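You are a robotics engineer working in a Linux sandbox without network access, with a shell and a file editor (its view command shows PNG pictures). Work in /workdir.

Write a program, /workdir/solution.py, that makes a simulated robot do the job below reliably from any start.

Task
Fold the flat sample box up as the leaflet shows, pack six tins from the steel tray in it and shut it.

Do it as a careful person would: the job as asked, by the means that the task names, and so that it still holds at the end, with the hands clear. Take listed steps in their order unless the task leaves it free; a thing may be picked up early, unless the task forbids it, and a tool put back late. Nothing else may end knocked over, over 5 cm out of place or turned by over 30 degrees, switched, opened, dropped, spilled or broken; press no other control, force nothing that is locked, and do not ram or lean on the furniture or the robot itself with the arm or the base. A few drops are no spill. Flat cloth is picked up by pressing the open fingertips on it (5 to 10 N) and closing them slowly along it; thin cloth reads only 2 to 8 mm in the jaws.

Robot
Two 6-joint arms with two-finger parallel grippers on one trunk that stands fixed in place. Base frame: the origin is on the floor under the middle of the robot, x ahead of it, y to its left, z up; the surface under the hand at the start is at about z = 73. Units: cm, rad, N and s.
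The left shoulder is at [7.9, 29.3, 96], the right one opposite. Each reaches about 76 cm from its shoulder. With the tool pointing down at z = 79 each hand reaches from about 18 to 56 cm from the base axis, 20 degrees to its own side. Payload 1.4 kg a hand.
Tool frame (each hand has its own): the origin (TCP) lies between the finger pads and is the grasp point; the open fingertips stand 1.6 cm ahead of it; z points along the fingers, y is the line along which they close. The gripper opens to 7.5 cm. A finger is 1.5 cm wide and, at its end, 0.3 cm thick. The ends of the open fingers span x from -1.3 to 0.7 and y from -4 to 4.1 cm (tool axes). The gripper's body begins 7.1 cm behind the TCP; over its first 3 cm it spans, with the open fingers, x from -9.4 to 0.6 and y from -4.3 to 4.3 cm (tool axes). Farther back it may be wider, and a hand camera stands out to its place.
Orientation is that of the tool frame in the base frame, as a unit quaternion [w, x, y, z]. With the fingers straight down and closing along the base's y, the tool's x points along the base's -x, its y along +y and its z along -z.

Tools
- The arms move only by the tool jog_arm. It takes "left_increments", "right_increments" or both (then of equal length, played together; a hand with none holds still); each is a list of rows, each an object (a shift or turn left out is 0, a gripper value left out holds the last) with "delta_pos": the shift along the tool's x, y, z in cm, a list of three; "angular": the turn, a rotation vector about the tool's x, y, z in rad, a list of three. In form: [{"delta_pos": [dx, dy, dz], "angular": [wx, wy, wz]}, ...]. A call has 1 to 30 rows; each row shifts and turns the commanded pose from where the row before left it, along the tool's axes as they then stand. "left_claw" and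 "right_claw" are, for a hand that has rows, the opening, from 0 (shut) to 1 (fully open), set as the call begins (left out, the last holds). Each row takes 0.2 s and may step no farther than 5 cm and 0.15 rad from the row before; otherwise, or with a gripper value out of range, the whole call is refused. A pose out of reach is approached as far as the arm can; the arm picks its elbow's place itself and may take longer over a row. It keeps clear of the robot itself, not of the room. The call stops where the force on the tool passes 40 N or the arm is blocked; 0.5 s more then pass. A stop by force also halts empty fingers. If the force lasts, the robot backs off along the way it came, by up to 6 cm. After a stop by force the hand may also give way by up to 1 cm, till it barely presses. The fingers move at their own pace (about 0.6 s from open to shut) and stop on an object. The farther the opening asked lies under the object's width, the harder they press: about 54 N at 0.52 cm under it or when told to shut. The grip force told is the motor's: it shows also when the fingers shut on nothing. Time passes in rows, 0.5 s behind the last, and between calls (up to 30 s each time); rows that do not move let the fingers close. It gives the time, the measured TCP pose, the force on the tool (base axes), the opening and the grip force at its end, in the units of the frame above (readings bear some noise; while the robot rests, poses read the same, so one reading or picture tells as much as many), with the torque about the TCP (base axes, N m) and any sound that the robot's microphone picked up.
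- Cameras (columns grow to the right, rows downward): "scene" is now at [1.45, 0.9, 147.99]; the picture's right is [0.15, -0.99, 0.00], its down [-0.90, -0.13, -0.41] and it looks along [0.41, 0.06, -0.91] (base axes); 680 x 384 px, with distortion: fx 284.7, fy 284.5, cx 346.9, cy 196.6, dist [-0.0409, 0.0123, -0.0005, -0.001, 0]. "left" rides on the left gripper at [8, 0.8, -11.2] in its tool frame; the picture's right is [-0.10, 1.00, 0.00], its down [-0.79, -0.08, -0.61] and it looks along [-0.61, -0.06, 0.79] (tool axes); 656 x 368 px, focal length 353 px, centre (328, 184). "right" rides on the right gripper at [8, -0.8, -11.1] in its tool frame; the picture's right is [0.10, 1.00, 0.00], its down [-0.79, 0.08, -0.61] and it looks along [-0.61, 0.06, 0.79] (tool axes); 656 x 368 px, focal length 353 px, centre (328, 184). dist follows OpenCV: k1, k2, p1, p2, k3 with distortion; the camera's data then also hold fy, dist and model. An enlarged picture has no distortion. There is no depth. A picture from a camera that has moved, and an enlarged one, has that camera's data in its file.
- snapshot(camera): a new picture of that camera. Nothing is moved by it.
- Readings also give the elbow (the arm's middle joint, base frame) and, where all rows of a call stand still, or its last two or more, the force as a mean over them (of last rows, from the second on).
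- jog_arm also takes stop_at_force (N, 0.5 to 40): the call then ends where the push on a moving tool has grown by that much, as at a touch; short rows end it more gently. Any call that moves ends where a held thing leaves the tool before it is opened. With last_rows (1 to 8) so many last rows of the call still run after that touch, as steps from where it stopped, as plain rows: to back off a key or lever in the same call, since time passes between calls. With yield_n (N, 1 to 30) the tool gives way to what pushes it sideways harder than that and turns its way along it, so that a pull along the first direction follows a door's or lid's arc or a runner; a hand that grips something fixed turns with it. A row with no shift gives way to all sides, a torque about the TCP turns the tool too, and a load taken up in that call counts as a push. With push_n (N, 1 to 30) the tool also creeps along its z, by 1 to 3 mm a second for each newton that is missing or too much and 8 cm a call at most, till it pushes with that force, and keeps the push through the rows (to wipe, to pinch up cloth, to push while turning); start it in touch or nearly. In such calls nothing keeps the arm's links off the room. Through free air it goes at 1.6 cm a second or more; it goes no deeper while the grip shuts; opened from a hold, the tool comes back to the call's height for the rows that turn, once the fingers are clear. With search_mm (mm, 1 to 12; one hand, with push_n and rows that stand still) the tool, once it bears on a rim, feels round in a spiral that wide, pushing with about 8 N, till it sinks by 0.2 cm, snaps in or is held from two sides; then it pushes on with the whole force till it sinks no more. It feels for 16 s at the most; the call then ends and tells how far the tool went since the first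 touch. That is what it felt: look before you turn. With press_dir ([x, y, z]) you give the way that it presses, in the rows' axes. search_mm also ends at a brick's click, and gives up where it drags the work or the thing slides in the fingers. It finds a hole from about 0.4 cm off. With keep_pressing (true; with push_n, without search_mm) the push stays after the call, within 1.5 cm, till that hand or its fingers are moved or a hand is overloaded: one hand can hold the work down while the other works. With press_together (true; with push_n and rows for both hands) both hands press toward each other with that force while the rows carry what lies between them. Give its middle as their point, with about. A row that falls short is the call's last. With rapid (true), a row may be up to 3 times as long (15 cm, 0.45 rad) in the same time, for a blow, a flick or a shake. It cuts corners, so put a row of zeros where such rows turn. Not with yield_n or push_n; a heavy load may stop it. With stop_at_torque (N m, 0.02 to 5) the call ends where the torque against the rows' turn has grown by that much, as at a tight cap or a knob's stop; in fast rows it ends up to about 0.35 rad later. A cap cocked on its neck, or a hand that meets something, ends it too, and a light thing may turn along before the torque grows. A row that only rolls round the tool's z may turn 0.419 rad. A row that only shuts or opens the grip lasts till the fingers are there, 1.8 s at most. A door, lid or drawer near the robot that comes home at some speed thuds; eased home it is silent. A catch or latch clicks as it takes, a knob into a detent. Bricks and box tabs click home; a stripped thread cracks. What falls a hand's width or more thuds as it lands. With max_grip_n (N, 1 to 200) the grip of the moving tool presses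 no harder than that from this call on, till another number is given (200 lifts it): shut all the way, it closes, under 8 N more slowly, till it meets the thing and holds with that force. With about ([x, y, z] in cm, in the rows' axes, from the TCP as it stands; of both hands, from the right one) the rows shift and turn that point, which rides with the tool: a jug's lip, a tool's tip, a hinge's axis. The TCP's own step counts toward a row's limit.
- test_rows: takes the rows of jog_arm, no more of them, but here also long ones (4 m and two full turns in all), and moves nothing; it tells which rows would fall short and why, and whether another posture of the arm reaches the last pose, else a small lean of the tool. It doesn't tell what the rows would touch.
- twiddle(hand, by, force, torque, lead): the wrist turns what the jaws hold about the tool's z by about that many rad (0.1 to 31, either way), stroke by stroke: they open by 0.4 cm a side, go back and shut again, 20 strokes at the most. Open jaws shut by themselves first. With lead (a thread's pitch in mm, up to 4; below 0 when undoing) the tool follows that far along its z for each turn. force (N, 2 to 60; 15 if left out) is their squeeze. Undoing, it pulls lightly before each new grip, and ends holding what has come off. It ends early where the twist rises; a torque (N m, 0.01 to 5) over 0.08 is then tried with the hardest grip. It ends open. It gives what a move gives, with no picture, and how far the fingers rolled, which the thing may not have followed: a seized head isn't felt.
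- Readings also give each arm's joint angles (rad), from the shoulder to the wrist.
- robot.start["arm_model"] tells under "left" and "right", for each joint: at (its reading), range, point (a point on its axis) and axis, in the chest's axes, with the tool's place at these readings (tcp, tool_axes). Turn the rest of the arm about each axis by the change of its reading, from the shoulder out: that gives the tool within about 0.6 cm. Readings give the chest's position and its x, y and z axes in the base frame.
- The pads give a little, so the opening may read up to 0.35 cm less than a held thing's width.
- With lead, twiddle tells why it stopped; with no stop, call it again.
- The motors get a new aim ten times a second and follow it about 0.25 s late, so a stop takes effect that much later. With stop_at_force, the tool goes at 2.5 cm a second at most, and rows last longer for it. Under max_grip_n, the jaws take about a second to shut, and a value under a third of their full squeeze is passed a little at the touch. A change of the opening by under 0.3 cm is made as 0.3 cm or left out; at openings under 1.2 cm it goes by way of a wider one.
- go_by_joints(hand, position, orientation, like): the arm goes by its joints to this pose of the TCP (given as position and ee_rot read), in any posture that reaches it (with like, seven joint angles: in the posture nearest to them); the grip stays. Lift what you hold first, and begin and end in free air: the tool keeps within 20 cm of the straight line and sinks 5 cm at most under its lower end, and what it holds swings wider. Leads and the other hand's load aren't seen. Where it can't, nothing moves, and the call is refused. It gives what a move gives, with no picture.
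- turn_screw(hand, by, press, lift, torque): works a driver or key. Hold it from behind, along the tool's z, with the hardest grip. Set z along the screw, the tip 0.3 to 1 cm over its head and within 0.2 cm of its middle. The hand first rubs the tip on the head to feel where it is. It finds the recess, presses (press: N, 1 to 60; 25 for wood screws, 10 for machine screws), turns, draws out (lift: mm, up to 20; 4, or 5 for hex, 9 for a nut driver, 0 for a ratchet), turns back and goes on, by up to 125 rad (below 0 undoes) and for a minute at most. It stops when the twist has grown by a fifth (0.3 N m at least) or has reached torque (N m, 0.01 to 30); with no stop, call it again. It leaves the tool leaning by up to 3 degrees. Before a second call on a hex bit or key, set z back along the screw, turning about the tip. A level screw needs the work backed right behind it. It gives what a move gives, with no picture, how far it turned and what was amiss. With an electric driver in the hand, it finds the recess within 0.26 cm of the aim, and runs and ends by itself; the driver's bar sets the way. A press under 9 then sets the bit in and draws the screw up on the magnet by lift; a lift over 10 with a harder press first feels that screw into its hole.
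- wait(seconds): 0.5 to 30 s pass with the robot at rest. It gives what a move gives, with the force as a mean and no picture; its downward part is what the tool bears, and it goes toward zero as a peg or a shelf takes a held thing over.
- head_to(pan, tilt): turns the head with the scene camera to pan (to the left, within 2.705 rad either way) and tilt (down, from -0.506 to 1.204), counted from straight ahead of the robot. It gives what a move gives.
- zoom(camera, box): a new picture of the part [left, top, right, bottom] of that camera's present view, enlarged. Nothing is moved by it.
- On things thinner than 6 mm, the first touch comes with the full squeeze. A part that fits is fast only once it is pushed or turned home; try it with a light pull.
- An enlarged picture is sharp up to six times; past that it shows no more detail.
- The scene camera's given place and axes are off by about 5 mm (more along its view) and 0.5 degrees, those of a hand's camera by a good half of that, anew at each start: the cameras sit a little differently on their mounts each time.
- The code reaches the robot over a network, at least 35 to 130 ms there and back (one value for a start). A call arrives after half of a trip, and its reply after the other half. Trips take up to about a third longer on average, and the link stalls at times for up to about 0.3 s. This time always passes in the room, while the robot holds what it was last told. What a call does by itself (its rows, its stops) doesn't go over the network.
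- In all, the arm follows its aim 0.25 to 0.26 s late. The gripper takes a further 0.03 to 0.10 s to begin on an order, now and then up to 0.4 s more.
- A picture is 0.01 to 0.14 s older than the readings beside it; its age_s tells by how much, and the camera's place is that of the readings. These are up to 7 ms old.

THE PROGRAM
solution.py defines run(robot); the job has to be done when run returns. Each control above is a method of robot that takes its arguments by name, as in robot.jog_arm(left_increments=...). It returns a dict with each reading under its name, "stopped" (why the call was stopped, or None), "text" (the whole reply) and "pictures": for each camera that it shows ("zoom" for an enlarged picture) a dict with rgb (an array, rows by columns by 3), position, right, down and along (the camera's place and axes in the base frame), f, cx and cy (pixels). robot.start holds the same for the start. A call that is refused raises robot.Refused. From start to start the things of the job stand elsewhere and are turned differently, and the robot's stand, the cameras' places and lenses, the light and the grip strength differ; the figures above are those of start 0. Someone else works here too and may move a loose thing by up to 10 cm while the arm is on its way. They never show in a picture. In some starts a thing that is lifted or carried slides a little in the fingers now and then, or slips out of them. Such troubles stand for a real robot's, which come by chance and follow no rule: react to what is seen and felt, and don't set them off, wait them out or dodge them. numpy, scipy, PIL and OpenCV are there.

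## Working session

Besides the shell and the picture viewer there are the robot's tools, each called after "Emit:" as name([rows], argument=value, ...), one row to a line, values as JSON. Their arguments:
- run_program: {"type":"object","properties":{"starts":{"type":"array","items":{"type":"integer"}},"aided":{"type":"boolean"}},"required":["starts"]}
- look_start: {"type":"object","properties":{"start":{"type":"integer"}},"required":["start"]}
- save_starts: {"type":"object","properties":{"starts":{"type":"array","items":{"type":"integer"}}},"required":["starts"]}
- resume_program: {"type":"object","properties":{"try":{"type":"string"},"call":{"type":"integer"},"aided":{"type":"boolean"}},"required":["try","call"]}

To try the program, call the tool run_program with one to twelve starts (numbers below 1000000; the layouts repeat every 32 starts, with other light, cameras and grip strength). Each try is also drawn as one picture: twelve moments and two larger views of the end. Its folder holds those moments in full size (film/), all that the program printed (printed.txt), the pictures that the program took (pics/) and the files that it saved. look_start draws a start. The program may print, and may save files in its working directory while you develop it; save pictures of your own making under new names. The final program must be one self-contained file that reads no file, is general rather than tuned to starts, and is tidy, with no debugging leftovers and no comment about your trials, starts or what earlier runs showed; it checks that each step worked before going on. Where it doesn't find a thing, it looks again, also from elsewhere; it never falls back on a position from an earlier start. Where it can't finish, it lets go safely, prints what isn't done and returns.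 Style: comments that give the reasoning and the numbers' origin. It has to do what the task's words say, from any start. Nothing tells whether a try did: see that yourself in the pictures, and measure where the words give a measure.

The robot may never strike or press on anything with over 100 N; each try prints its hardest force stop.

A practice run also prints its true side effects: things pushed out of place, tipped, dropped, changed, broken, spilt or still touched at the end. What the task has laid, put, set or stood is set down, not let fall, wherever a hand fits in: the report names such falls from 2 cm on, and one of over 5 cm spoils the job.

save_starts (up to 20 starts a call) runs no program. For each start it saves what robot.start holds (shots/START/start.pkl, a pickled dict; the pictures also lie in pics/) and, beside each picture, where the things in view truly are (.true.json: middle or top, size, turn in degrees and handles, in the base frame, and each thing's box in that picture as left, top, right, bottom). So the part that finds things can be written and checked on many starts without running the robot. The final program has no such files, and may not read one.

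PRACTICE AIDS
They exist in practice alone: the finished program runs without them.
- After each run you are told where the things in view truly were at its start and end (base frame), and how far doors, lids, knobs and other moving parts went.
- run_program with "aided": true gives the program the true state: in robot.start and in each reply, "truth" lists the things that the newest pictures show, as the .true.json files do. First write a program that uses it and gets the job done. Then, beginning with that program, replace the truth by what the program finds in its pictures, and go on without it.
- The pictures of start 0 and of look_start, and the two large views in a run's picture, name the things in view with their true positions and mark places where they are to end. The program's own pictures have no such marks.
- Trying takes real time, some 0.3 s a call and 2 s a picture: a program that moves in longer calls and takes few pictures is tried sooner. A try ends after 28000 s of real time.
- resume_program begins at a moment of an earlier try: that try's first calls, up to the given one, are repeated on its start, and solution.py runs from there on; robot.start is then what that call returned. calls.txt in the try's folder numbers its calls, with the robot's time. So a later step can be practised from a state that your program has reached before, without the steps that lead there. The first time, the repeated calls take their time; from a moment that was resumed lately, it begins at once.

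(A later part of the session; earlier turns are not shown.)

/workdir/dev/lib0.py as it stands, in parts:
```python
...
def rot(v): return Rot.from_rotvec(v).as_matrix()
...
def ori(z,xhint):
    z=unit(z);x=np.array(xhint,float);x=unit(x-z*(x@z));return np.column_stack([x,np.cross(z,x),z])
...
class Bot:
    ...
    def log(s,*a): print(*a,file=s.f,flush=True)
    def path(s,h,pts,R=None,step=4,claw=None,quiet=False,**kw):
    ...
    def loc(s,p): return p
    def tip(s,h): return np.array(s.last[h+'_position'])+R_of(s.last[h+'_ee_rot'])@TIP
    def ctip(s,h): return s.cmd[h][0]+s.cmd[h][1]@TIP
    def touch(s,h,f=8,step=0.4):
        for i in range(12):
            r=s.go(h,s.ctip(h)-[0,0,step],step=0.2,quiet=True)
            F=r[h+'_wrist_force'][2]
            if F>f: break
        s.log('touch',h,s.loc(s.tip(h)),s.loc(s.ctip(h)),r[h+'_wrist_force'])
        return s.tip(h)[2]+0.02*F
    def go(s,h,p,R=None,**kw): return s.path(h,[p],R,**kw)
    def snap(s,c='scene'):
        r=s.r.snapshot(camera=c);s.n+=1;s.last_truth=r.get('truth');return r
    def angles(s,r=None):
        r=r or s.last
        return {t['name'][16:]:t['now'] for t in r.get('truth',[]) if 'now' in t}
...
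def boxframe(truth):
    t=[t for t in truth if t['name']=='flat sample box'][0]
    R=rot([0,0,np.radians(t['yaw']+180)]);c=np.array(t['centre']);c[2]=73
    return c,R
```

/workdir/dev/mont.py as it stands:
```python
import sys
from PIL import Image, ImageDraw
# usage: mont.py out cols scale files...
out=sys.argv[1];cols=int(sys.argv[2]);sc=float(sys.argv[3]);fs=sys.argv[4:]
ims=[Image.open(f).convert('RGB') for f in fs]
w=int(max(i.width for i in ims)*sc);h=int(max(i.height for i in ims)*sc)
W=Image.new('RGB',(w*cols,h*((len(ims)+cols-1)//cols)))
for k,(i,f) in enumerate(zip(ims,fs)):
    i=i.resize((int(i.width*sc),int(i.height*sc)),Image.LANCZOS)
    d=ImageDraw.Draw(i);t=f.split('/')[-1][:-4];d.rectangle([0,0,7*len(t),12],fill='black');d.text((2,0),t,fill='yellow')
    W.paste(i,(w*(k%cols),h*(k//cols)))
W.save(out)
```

View /tmp/a.png

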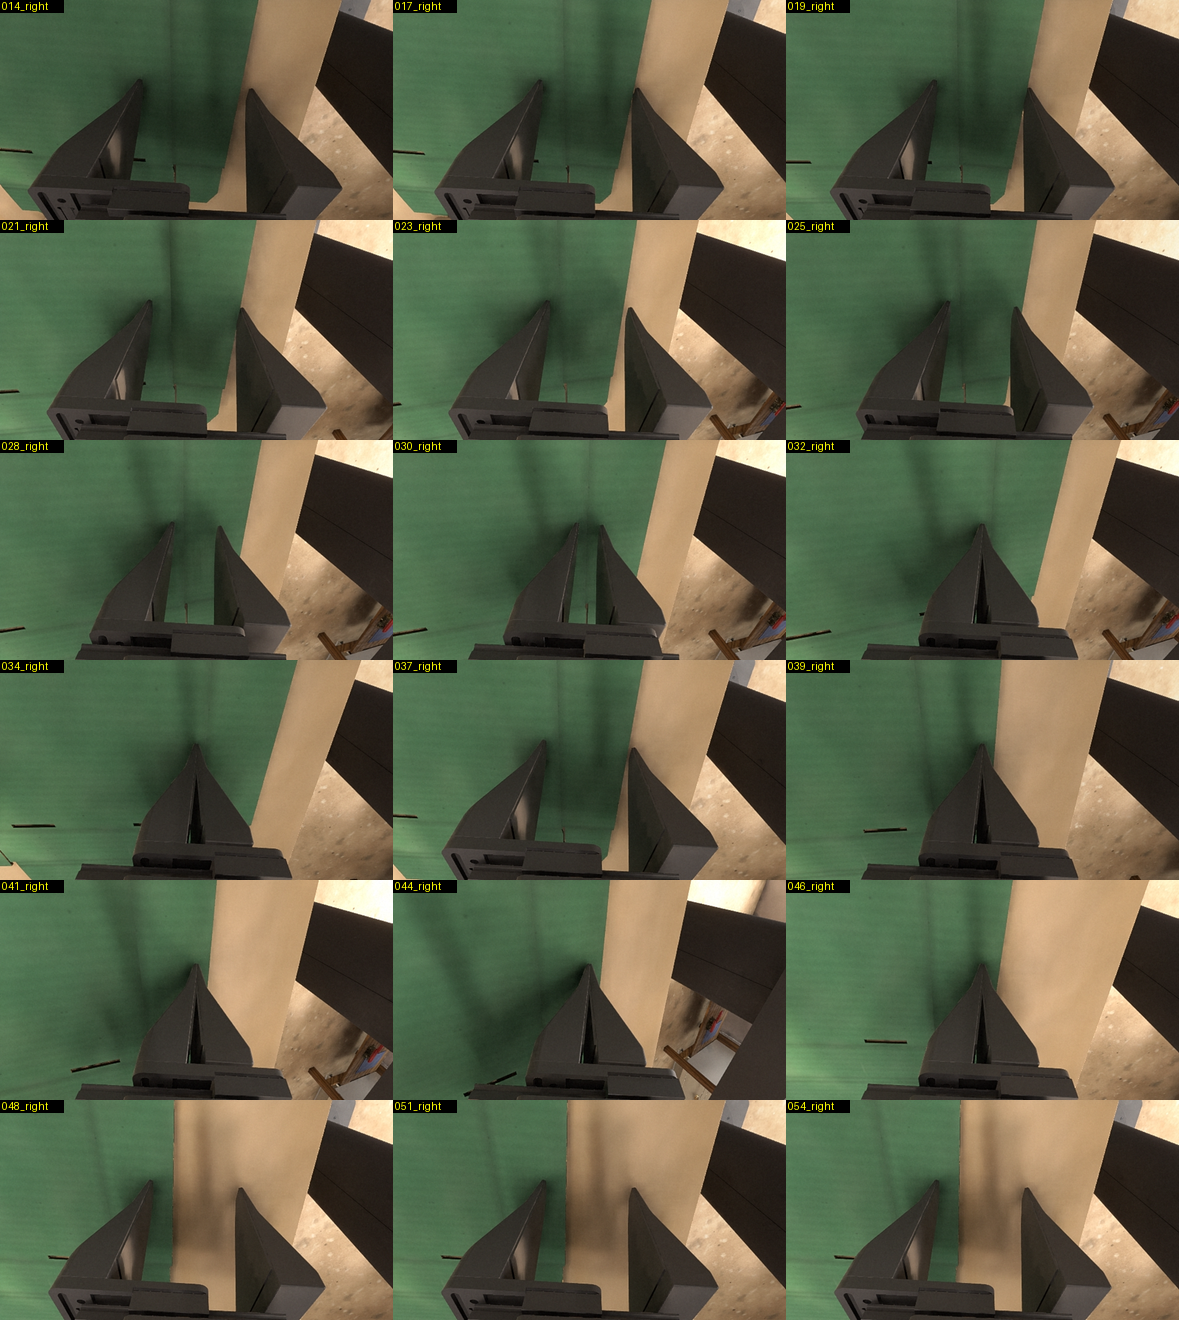

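```bash
cd /workdir
cat > dev/e2.py <<'E'
def run(robot):
    b=Bot(robot)
    b.go('left',[30,38,95],rot([0,0,.3])@D,claw=0)
    b.go('right',[34,-36,95],D,claw=1)
    robot.head_to(pan=-0.1,tilt=1.1);b.n+=1
    r=b.snap();c=r['pictures']['scene'];C,Q=boxframe(r['truth']);W=lambda u,v,z:C+Q@[u,v,z]
    b.loc=lambda p:(p-C)@Q
    def show(tag):
        r=b.snap('right');b.log(tag,b.last['right_grip_width'],b.last['right_gripper_force'],{k:v for k,v in b.angles(r).items() if abs(v)>1.5},[(b.loc(np.array(t['centre'])),t['yaw'],t['tilt']) for t in r['truth'] if t['name']=='flat sample box'])
    def R_(t): return Q@rot([0,-np.radians(t),0])@ori([0.0,0.0,-1],[0,-1,0])
    b.go('right',W(11.5,0,10),R_(-2));b.go('right',W(11.5,0,1.6),step=2);z0=b.touch('right',14,0.3)-73
    show('down')
    b.path('right',[b.ctip('right')]*8,claw=0,max_grip_n=7);show('close')
    w=b.last['right_grip_width']
    P=b.ctip('right')-Q@[w/2,0,0]
    def pose(t,w): return (P+R_(t)@R_(0).T@Q@[w/2,0,0],R_(t))
    t0=-2
    for t in (6,14,22,30,38):
        w=b.last['right_grip_width']
        b.path('right',[pose(x,w) for x in np.linspace(t0,t,9)[1:]],step=0.3);show(('tilt',t));t0=t
    b.path('right',[pose(38,w)],claw=1);show('open')
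    b.path('right',[pose(x,7) for x in np.linspace(38,-2,9)[1:]],step=1);show('level')
E
cat dev/lib0.py dev/e2.py > solution.py
```

```text
(no output)
```

Emit:
run_program(starts=[21], aided=true)

```text
start 21: the program ran to its end; ended at 41 s after 31 calls; force stops 0; side effects: sample box is still touched; sample box left side is still touched; picture: runs/011_start21/film.png
truly, at the start (base frame, cm): flat sample box middle [35.1, -16.9, 73.1], turned 158.0 degrees; tin middle [26.7, 20.3, 74.5], turned -149.0 degrees; flat sample box inside top [35.0, -17.1, 73.3], turned 158.0 degrees; tin middle [41.7, 17.8, 74.5], turned -57.0 degrees; tin middle [33.0, 11.6, 74.5], turned -80.0 degrees; tin middle [40.5, 10.3, 74.5], turned -34.0 degrees; tin middle [34.2, 19.1, 74.5], turned -103.0 degrees; tin middle [25.5, 12.8, 74.5], turned -126.0 degrees; steel tray middle [33.6, 15.3, 73.6], turned -99.0 degrees; flat sample box right front ear middle [27.8, -2.9, 73.1], turned to -0.0 degrees (shut 90.0, open 0.0); flat sample box right side middle [23.9, -12.3, 73.1], turned to 0.0 degrees (shut 90.0, open 0.0); flat sample box front wall middle [39.0, -7.6, 73.1], turned to -0.0 degrees (shut 90.0, open 0.0); flat sample box wall top middle [40.0, -5.0, 73.1], turned to -0.0 degrees (shut 90.0, open 0.0); flat sample box inner wall middle [41.1, -2.5, 73.1], turned to -0.0 degrees (shut 90.0, open 0.0); flat sample box right back ear middle [20.1, -21.7, 73.1], turned to 0.0 degrees (shut 90.0, open 0.0); flat sample box back wall middle [31.3, -26.3, 73.1], turned to -0.0 degrees (shut 90.0, open 0.0)
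truly, at the end (base frame, cm): flat sample box middle [35.1, -17.1, 73.1], turned 160.0 degrees; tin middle [26.7, 20.3, 74.5], turned -149.0 degrees; flat sample box inside top [35.1, -17.3, 73.3], turned 160.0 degrees; tin middle [41.7, 17.8, 74.5], turned -57.0 degrees; tin middle [33.0, 11.6, 74.5], turned -80.0 degrees; tin middle [40.5, 10.3, 74.5], turned -34.0 degrees; tin middle [34.2, 19.1, 74.5], turned -103.0 degrees; tin middle [25.5, 12.8, 74.5], turned -126.0 degrees; flat sample box left side middle [46.5, -21.3, 73.1], turned to 0.1 degrees (shut 90.0, open 0.0); flat sample box left back ear middle [43.1, -30.7, 73.2], turned to 0.2 degrees (shut 90.0, open 0.0); flat sample box left front ear middle [50.0, -11.6, 73.2], turned to 0.3 degrees (shut 90.0, open 0.0); flat sample box back wall middle [31.7, -26.7, 73.1], turned to 0.1 degrees (shut 90.0, open 0.0); flat sample box front wall middle [38.6, -7.6, 73.2], turned to 0.1 degrees (shut 90.0, open 0.0); flat sample box left lid wing middle [38.7, -39.8, 73.2], turned to 0.0 degrees (shut 90.0, open 0.0); flat sample box wall top middle [39.5, -5.0, 73.2], turned to -0.1 degrees (shut 90.0, open 0.0); flat sample box inner wall middle [40.5, -2.4, 73.2], turned to -0.1 degrees (shut 90.0, open 0.0)
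truly, parts that move: flat sample box right front ear turns from 90 (shut) to 0 (open) degrees: -0 at the start, -0 to -0 on the way, -0 at the end; flat sample box right side turns from 90 (shut) to 0 (open) degrees: 0 at the start, 0 to 0 on the way, 0 at the end; flat sample box front wall turns from 90 (shut) to 0 (open) degrees: -0 at the start, -0 to 0.8 on the way, 0.1 at the end; flat sample box wall top turns from 90 (shut) to 0 (open) degrees: -0 at the start, -0.1 to -0 on the way, -0.1 at the end; flat sample box inner wall turns from 90 (shut) to 0 (open) degrees: -0 at the start, -0.1 to -0 on the way, -0.1 at the end; flat sample box right back ear turns from 90 (shut) to 0 (open) degrees: 0 at the start, 0 to 0 on the way, 0 at the end; flat sample box back wall turns from 90 (shut) to 0 (open) degrees: -0 at the start, -0 to 0.2 on the way, 0.1 at the end; flat sample box left lid wing turns from 90 (shut) to 0 (open) degrees: 0 at the start, 0 to 0 on the way, 0 at the end
```

```bash
cd /workdir; R=$(ls -d runs/* | tail -1); cat $R/log.txt | cut -c1-200; python3 dev/mont.py /tmp/a.png 3 0.6 $(ls $R/pics/*right.png | tail -n +2 | head -18)
```

```text
1 l tip [29.72 38.21 94.93] err [-0.27  0.21 -0.07] F [-4.5, -2.4, -1.3]  
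2 r tip [ 33.91 -35.96  95.  ] err [-0.09  0.05  0.  ] F [-3.7, 2.1, -0.4]  
5 r tip [11.45 -0.14 10.02] err [-0.1  -0.12  0.02] F [-4.5, -1.3, 0.5]  
6 r tip [11.59 -0.03  1.87] err [ 0.07 -0.07  0.27] F [-1.6, -0.3, 2.3]  
touch right [11.45 -0.14  0.17] [11.5  0.  -0.8] [-1.2, 0.6, 18.0]
down 7.49 0.0 {} [(array([0. , 0. , 0.1]), 158.0, 0)]
16 r tip [11.48 -0.24  0.17] err [-0.11 -0.2   0.97] F [3.1, 3.2, 18.1]  
close 4.86 8.8 {'left side': 3.2} [(array([-0.37, -0.15,  0.1 ]), 158.0, 0)]
18 r tip [11.46 -0.25  0.34] err [-0.1  -0.2   0.89] F [2.2, 2.5, 18.7]  
('tilt', 6) 4.83 7.0 {'left side': 10.7} [(array([-0.37, -0.15,  0.1 ]), 158.0, 0)]
20 r tip [11.19 -0.32  0.37] err [-0.31 -0.19  0.6 ] F [-2.4, 3.8, 17.1]  
('tilt', 14) 3.15 0.1 {} [(array([ 0.17, -0.15,  0.1 ]), 158.0, 0)]
22 r tip [10.83 -0.22 -0.07] err [ 0.2  -0.3   0.14] F [1.6, 2.1, 1.4]  
('tilt', 22) 0.0 26.0 {} [(array([1.17, 0.04, 0.1 ]), 157.0, 0)]
24 r tip [ 9.97  0.14 -0.24] err [ 0.85 -0.2   0.54] F [3.0, 0.3, 2.5]  
('tilt', 30) 0.0 26.5 {} [(array([ 0.45, -0.04,  0.1 ]), 159.0, 0)]
26 r tip [ 9.74  0.16 -0.31] err [ 0.66 -0.1   0.48] F [2.2, -0.5, 3.9]  
('tilt', 38) 0.0 27.3 {} [(array([ 0.07, -0.19,  0.1 ]), 160.0, 0)]
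28 r tip [11.95  0.33  2.14] err [ 2.65 -0.68  2.8 ] F [1.7, -1.0, 16.1]  
open 7.37 0.1 {} [(array([-0.02, -0.22,  0.1 ]), 160.0, 0)]
30 r tip [13.28 -0.83  0.21] err [ 0.34 -0.98  1.14] F [0.1, -1.5, 16.9]  
level 7.49 0.1 {} [(array([ 0.07, -0.19,  0.1 ]), 160.0, 0)]
```

View /tmp/a.png

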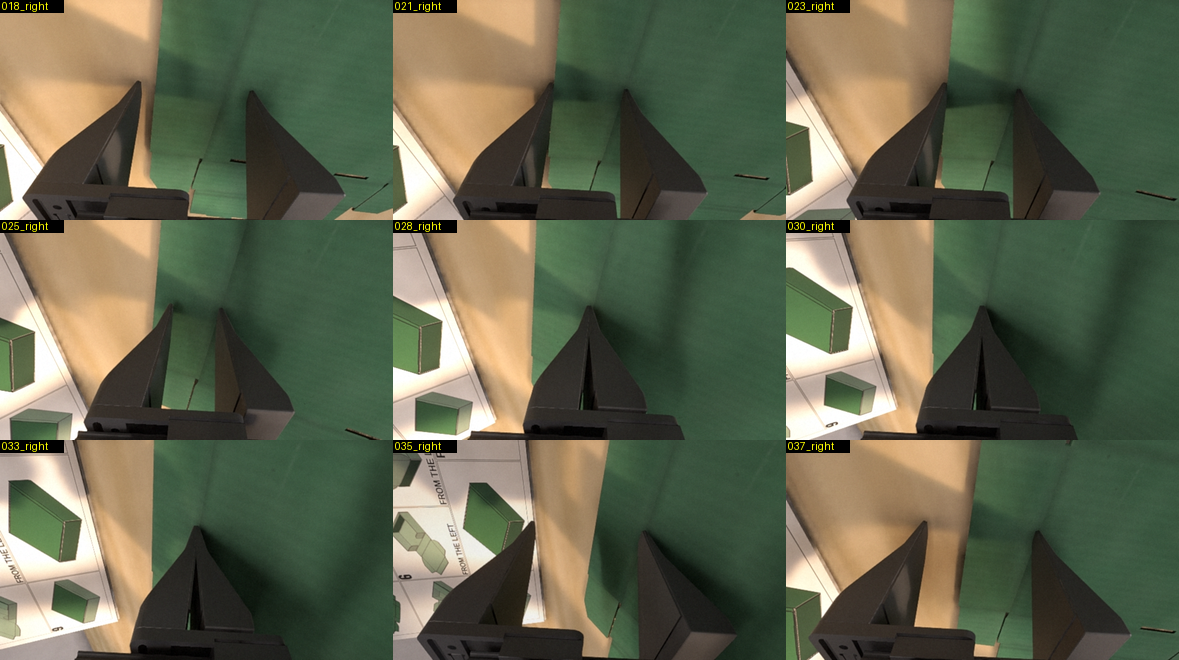

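```bash
cd /workdir; cat > dev/e3.py <<'E'
def run(robot):
    b=Bot(robot)
    b.go('left',[30,38,95],rot([0,0,.3])@D,claw=0)
    b.go('right',[34,-36,95],D,claw=0)
    robot.head_to(pan=-0.1,tilt=1.1);b.n+=1
    r=b.snap();c=r['pictures']['scene'];C,Q=boxframe(r['truth']);W=lambda u,v,z:C+Q@[u,v,z]
    b.loc=lambda p:(p-C)@Q
    RL=ori(Q@[0.2,-0.8,-1],Q@[-.3,1,0])
    b.go('left',W(3,0,8),RL);b.go('left',W(3,0,2.0),step=2);b.touch('left',8)
    b.go('left',b.ctip('left')-Q@[4.5,0,0],step=0.5);b.go('left',b.ctip('left')+Q@[0.8,0,-0.8],step=0.5)
    r=b.snap();C,Q=boxframe(r['truth']);b.log(C)
    RR=ori(Q@[0.45,0.25,-1],Q@[0,-1,0])
    def show(tag):
        r=b.snap('right');b.log(tag,'M',b.last['right_moment'],{k:v for k,v in b.angles(r).items() if abs(v)>0.5},[b.loc(np.array(t['centre'])) for t in r['truth'] if t['name']=='flat sample box'])
    b.go('right',W(-16.5,-2,10),RR);b.go('right',W(-16.5,-2,-1.5),step=2);show('down')
    def arc(a,r=3.7): a=np.radians(a);return W(-9.65-r*np.cos(a)-0.5*np.sin(a),-2,0.15+r*np.sin(a)-0.5*np.cos(a))
    b.go('right',arc(-20),step=0.5);show('under')
    for a in (20,40,60,90,110,130,150):
        b.path('right',[arc(x) for x in range(-10,a+1,10)],step=1);show(a)
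        b.path('right',[arc(x) for x in range(a,max(-11,a-91),-10)],step=1);show('back')
    for i in range(2):
        robot.wait(seconds=20);show('wait')
E
cat dev/lib0.py dev/e3.py > solution.py
```

```text
(no output)
```

Emit:
run_program(starts=[3], aided=true)

```text
start 3: the program ran to its end; ended at 99 s after 50 calls; force stops 5, the hardest at 64 N; side effects: none; picture: runs/012_start3/film.png
truly, at the start (base frame, cm): flat sample box middle [48.9, -9.9, 73.1], turned -178.0 degrees; tin middle [56.9, 20.7, 74.5], turned -114.0 degrees; flat sample box inside top [48.9, -10.1, 73.3], turned -178.0 degrees; tin middle [62.4, 15.5, 74.5], turned -68.0 degrees; tin middle [67.6, 21.0, 74.5], turned -91.0 degrees; tin middle [51.3, 25.9, 74.5], turned -160.0 degrees; tin middle [62.1, 26.2, 74.5], turned -137.0 degrees; tin middle [56.5, 31.4, 74.5], turned 177.0 degrees; flat sample box right front ear middle [36.4, -0.1, 73.1], turned to -0.0 degrees (shut 90.0, open 0.0); flat sample box right side middle [36.8, -10.3, 73.1], turned to 0.0 degrees (shut 90.0, open 0.0); flat sample box right back ear middle [37.1, -20.4, 73.1], turned to 0.0 degrees (shut 90.0, open 0.0); flat sample box front wall middle [48.5, 0.2, 73.1], turned to -0.0 degrees (shut 90.0, open 0.0); flat sample box wall top middle [48.4, 3.0, 73.1], turned to -0.0 degrees (shut 90.0, open 0.0); flat sample box inner wall middle [48.4, 5.7, 73.1], turned to 0.0 degrees (shut 90.0, open 0.0); flat sample box back wall middle [49.2, -20.1, 73.1], turned to -0.0 degrees (shut 90.0, open 0.0); flat sample box right lid wing middle [38.5, -30.3, 73.1], turned to 0.0 degrees (shut 90.0, open 0.0)
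truly, at the end (base frame, cm): flat sample box middle [48.6, -11.8, 73.3], turned -174.0 degrees; tin middle [56.9, 20.7, 74.5], turned -114.0 degrees; flat sample box inside top [48.6, -11.9, 73.4], turned -174.0 degrees; tin middle [62.4, 15.5, 74.5], turned -68.0 degrees; tin middle [67.6, 21.0, 74.5], turned -91.0 degrees; tin middle [51.3, 25.9, 74.5], turned -160.0 degrees; tin middle [62.1, 26.2, 74.5], turned -137.0 degrees; tin middle [56.5, 31.4, 74.5], turned 177.0 degrees; flat sample box right side middle [36.6, -13.0, 73.3], turned to -3.3 degrees (shut 90.0, open 0.0); flat sample box right back ear middle [37.6, -23.0, 73.3], turned to 1.0 degrees (shut 90.0, open 0.0); flat sample box front wall middle [47.6, -1.7, 73.2], turned to 0.4 degrees (shut 90.0, open 0.0); flat sample box left side middle [60.7, -10.6, 73.2], turned to 1.2 degrees (shut 90.0, open 0.0); flat sample box wall top middle [47.3, 1.1, 73.3], turned to 0.0 degrees (shut 90.0, open 0.0); flat sample box back wall middle [49.6, -21.8, 73.3], turned to -0.4 degrees (shut 90.0, open 0.0); flat sample box right front ear middle [35.6, -2.8, 73.3], turned to 1.2 degrees (shut 90.0, open 0.0); flat sample box inner wall middle [47.1, 3.8, 73.3], turned to 0.0 degrees (shut 90.0, open 0.0)
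truly, parts that move: flat sample box right front ear turns from 90 (shut) to 0 (open) degrees: -0 at the start, -0 to 1.6 on the way, 1.2 at the end; flat sample box right side turns from 90 (shut) to 0 (open) degrees: 0 at the start, -14.1 to 12.3 on the way, -3.3 at the end; flat sample box right back ear turns from 90 (shut) to 0 (open) degrees: 0 at the start, 0 to 3.5 on the way, 1 at the end; flat sample box front wall turns from 90 (shut) to 0 (open) degrees: -0 at the start, -0 to 1 on the way, 0.4 at the end; flat sample box wall top turns from 90 (shut) to 0 (open) degrees: -0 at the start, -0 to -0 on the way, 0 at the end; flat sample box inner wall turns from 90 (shut) to 0 (open) degrees: 0 at the start, 0 to 0 on the way, 0 at the end; flat sample box back wall turns from 90 (shut) to 0 (open) degrees: -0 at the start, -1.4 to 0.1 on the way, -0.4 at the end; flat sample box right lid wing turns from 90 (shut) to 0 (open) degrees: 0 at the start, 0 to 0 on the way, 0 at the end
```

```bash
cd /workdir; R=$(ls -d runs/* | tail -1); cat $R/log.txt | cut -c1-200; python3 dev/mont.py /tmp/a.png 3 0.6 $(ls $R/pics/*right.png | tail -n +2 | head -18)
```

```text
1 l tip [30.19 37.96 95.3 ] err [ 0.19 -0.04  0.3 ] F [0.2, 0.0, 1.6]  
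2 r tip [ 34.   -35.98  95.07] err [-0.01  0.03  0.07] F [-4.6, 2.2, -2.3]  
5 l tip [3.51 0.21 8.29] err [0.49 0.23 0.28] F [-9.2, 5.7, -0.4]  
6 l tip [3.22 0.23 2.36] err [0.2  0.23 0.36] F [-3.1, 2.9, 2.5]  
touch left [ 3.31 -0.13  1.46] [3.  0.  0.4] [-6.5, 5.0, 8.8]
11 l tip [ 0.16 -0.79  1.63] err [ 1.63 -0.7   1.16] F [6.6, -3.0, 2.3]  
12 l tip [ 0.21 -0.74  1.36] err [ 0.9  -0.68  1.7 ] F [-6.0, 7.4, 14.3]  
[ 46.6 -11.   73. ]
14 r tip [-16.59  -2.22   9.92] err [-0.08 -0.22 -0.07] F [-1.6, -0.1, 0.0]  
15 r tip [-16.63  -2.18  -1.38] err [-0.13 -0.18  0.12] F [-0.8, 1.1, 3.0]  
down M [-0.02, 0.04, -0.02] {} [array([ 0.1 , -0.01,  0.1 ])]
17 r tip [-14.1   -2.54  -2.16] err [-1.07 -0.57 -0.55] F [-8.2, -1.0, 6.4]  
under M [0.0, -0.15, -0.13] {} [array([ 0.29, -0.22,  0.1 ])]
19 r tip [-14.11  -2.49   0.44] err [-0.74 -0.52 -0.48] F [-1.7, -0.4, -7.5]  
20 M [0.04, -0.03, -0.09] {'right side': 6.3} [array([ 0.38, -0.32,  0.1 ])]
21 r tip [-13.94  -2.36  -1.32] err [-0.69 -0.38 -0.32] F [-3.4, -1.9, 3.9]  
back M [-0.02, 0.05, 0.01] {} [array([ 0.48, -0.33,  0.1 ])]
23 r tip [-13.99  -2.55   1.44] err [-1.11 -0.58 -0.67] F [-2.3, -0.7, -5.8]  
40 M [0.03, -0.06, 0.02] {'right side': 8.2} [array([ 0.48, -0.33,  0.1 ])]
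25 r tip [-13.79  -2.37  -1.2 ] err [-0.54 -0.39 -0.2 ] F [-1.8, 1.1, 4.7]  
back M [-0.06, 0.07, -0.07] {} [array([ 0.58, -0.43,  0.1 ])]
27 r tip [-13.5   -2.95   2.21] err [-1.44 -0.99 -0.85] F [-4.0, 0.2, -6.4]  
60 M [0.04, -0.08, -0.06] {'right side': 12.3, 'left side': 0.7} [array([ 0.77, -0.64,  0.3 ])]
29 r tip [-12.88  -2.32   1.56] err [ 0.29 -0.27  2.54] F [-2.5, -0.5, 8.1] stopped in row 7 (right hand): the force on the tool passed its limit at 64 N (the readings are from after the stop); the co
back M [-0.11, 0.05, -0.03] {'right side': -0.9, 'right back ear': 0.8, 'front wall': 0.6, 'left side': 0.8, 'left front ear': 0.6, 'right front ear': 1.3} [array([ 0.97, -0.65,  0.2 ])]
31 r tip [-12.84  -2.34   1.47] err [-2.68 -0.47 -2.38] F [-4.0, 0.1, 10.3] stopped in row 3 (right hand): the force on the tool passed its limit at 46 N (the readings are from after the stop); the co
90 M [-0.09, 0.1, -0.01] {'right side': -3.9, 'right back ear': 2.8, 'front wall': 0.6, 'left side': 0.8, 'back wall': -0.8, 'left front ear': 0.6, 'right front ear': 1.3} [array([ 0.87, -0.65,  0.4 ]
33 r tip [-13.27  -2.14   1.33] err [ 0.07 -0.11  1.69] F [-8.9, -0.6, 17.7] stopped in row 13 (right hand): the force on the tool passed its limit at 61 N (the readings are from after the stop); the 
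back M [-0.12, 0.23, -0.02] {'right side': -8.1, 'right back ear': 2.4, 'front wall': 1.0, 'left side': 1.3, 'back wall': -1.2, 'left front ear': 1.3, 'right front ear': 1.5} [array([ 0.87, -0.65,  0.
35 r tip [-13.28  -2.13   1.28] err [-4.41 -0.35 -2.51] F [-6.6, 0.8, 17.4] stopped in row 2 (right hand): the force on the tool passed its limit at 50 N (the readings are from after the stop); the co
110 M [-0.15, 0.25, -0.02] {'right side': -11.5, 'right back ear': 3.3, 'front wall': 1.0, 'left side': 1.3, 'back wall': -1.3, 'left front ear': 1.3, 'right front ear': 1.6} [array([ 0.87, -0.65,  0.
37 r tip [-13.24  -2.12   1.1 ] err [ 0.05 -0.1   0.15] F [-14.1, 1.1, 32.9]  
back M [-0.34, 0.43, -0.06] {'right side': -14.1, 'right back ear': 2.9, 'front wall': 0.9, 'left side': 1.3, 'back wall': -1.3, 'right front ear': 1.2, 'left front ear': 1.2} [array([ 1.16, -0.76,  0
39 r tip [-13.22  -2.17   1.22] err [-5.57 -0.43 -2.09] F [-9.1, 1.9, 23.5] stopped in row 2 (right hand): the force on the tool passed its limit at 54 N (the readings are from after the stop); the co
130 M [-0.16, 0.39, -0.07] {'right side': -10.4, 'right back ear': 3.5, 'front wall': 1.0, 'left side': 1.3, 'back wall': -1.4, 'right front ear': 1.6, 'left front ear': 1.3} [array([ 1.17, -0.66,  0.
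41 r tip [-13.07  -2.06   1.74] err [-0.24 -0.08 -0.4 ] F [0.3, -0.3, 3.2]  
back M [-0.02, 0.06, 0.04] {'right side': -3.3, 'right back ear': 1.0, 'left side': 1.2, 'right front ear': 1.2} [array([ 1.96, -0.9 ,  0.3 ])]
43 r tip [-6.99 -2.16  1.93] err [-0.27 -0.17 -0.5 ] F [-2.4, -0.7, 2.5]  
150 M [-0.06, 0.04, -0.08] {'right side': -3.3, 'right back ear': 1.0, 'left side': 1.2, 'right front ear': 1.2, 'left front ear': 1.1} [array([ 1.96, -0.9 ,  0.3 ])]
45 r tip [-12.13  -1.96   2.63] err [-0.17  0.02 -0.47] F [0.9, 0.3, 1.4]  
back M [0.01, 0.05, 0.05] {'right side': -3.3, 'right back ear': 1.0, 'left side': 1.2, 'right front ear': 1.2} [array([ 1.96, -0.9 ,  0.3 ])]
wait M [0.01, 0.05, 0.05] {'right side': -3.3, 'right back ear': 1.0, 'left side': 1.2, 'right front ear': 1.2} [array([ 1.96, -0.9 ,  0.3 ])]
wait M [0.01, 0.05, 0.05] {'right side': -3.3, 'right back ear': 1.0, 'left side': 1.2, 'right front ear': 1.2} [array([ 1.96, -0.9 ,  0.3 ])]
```

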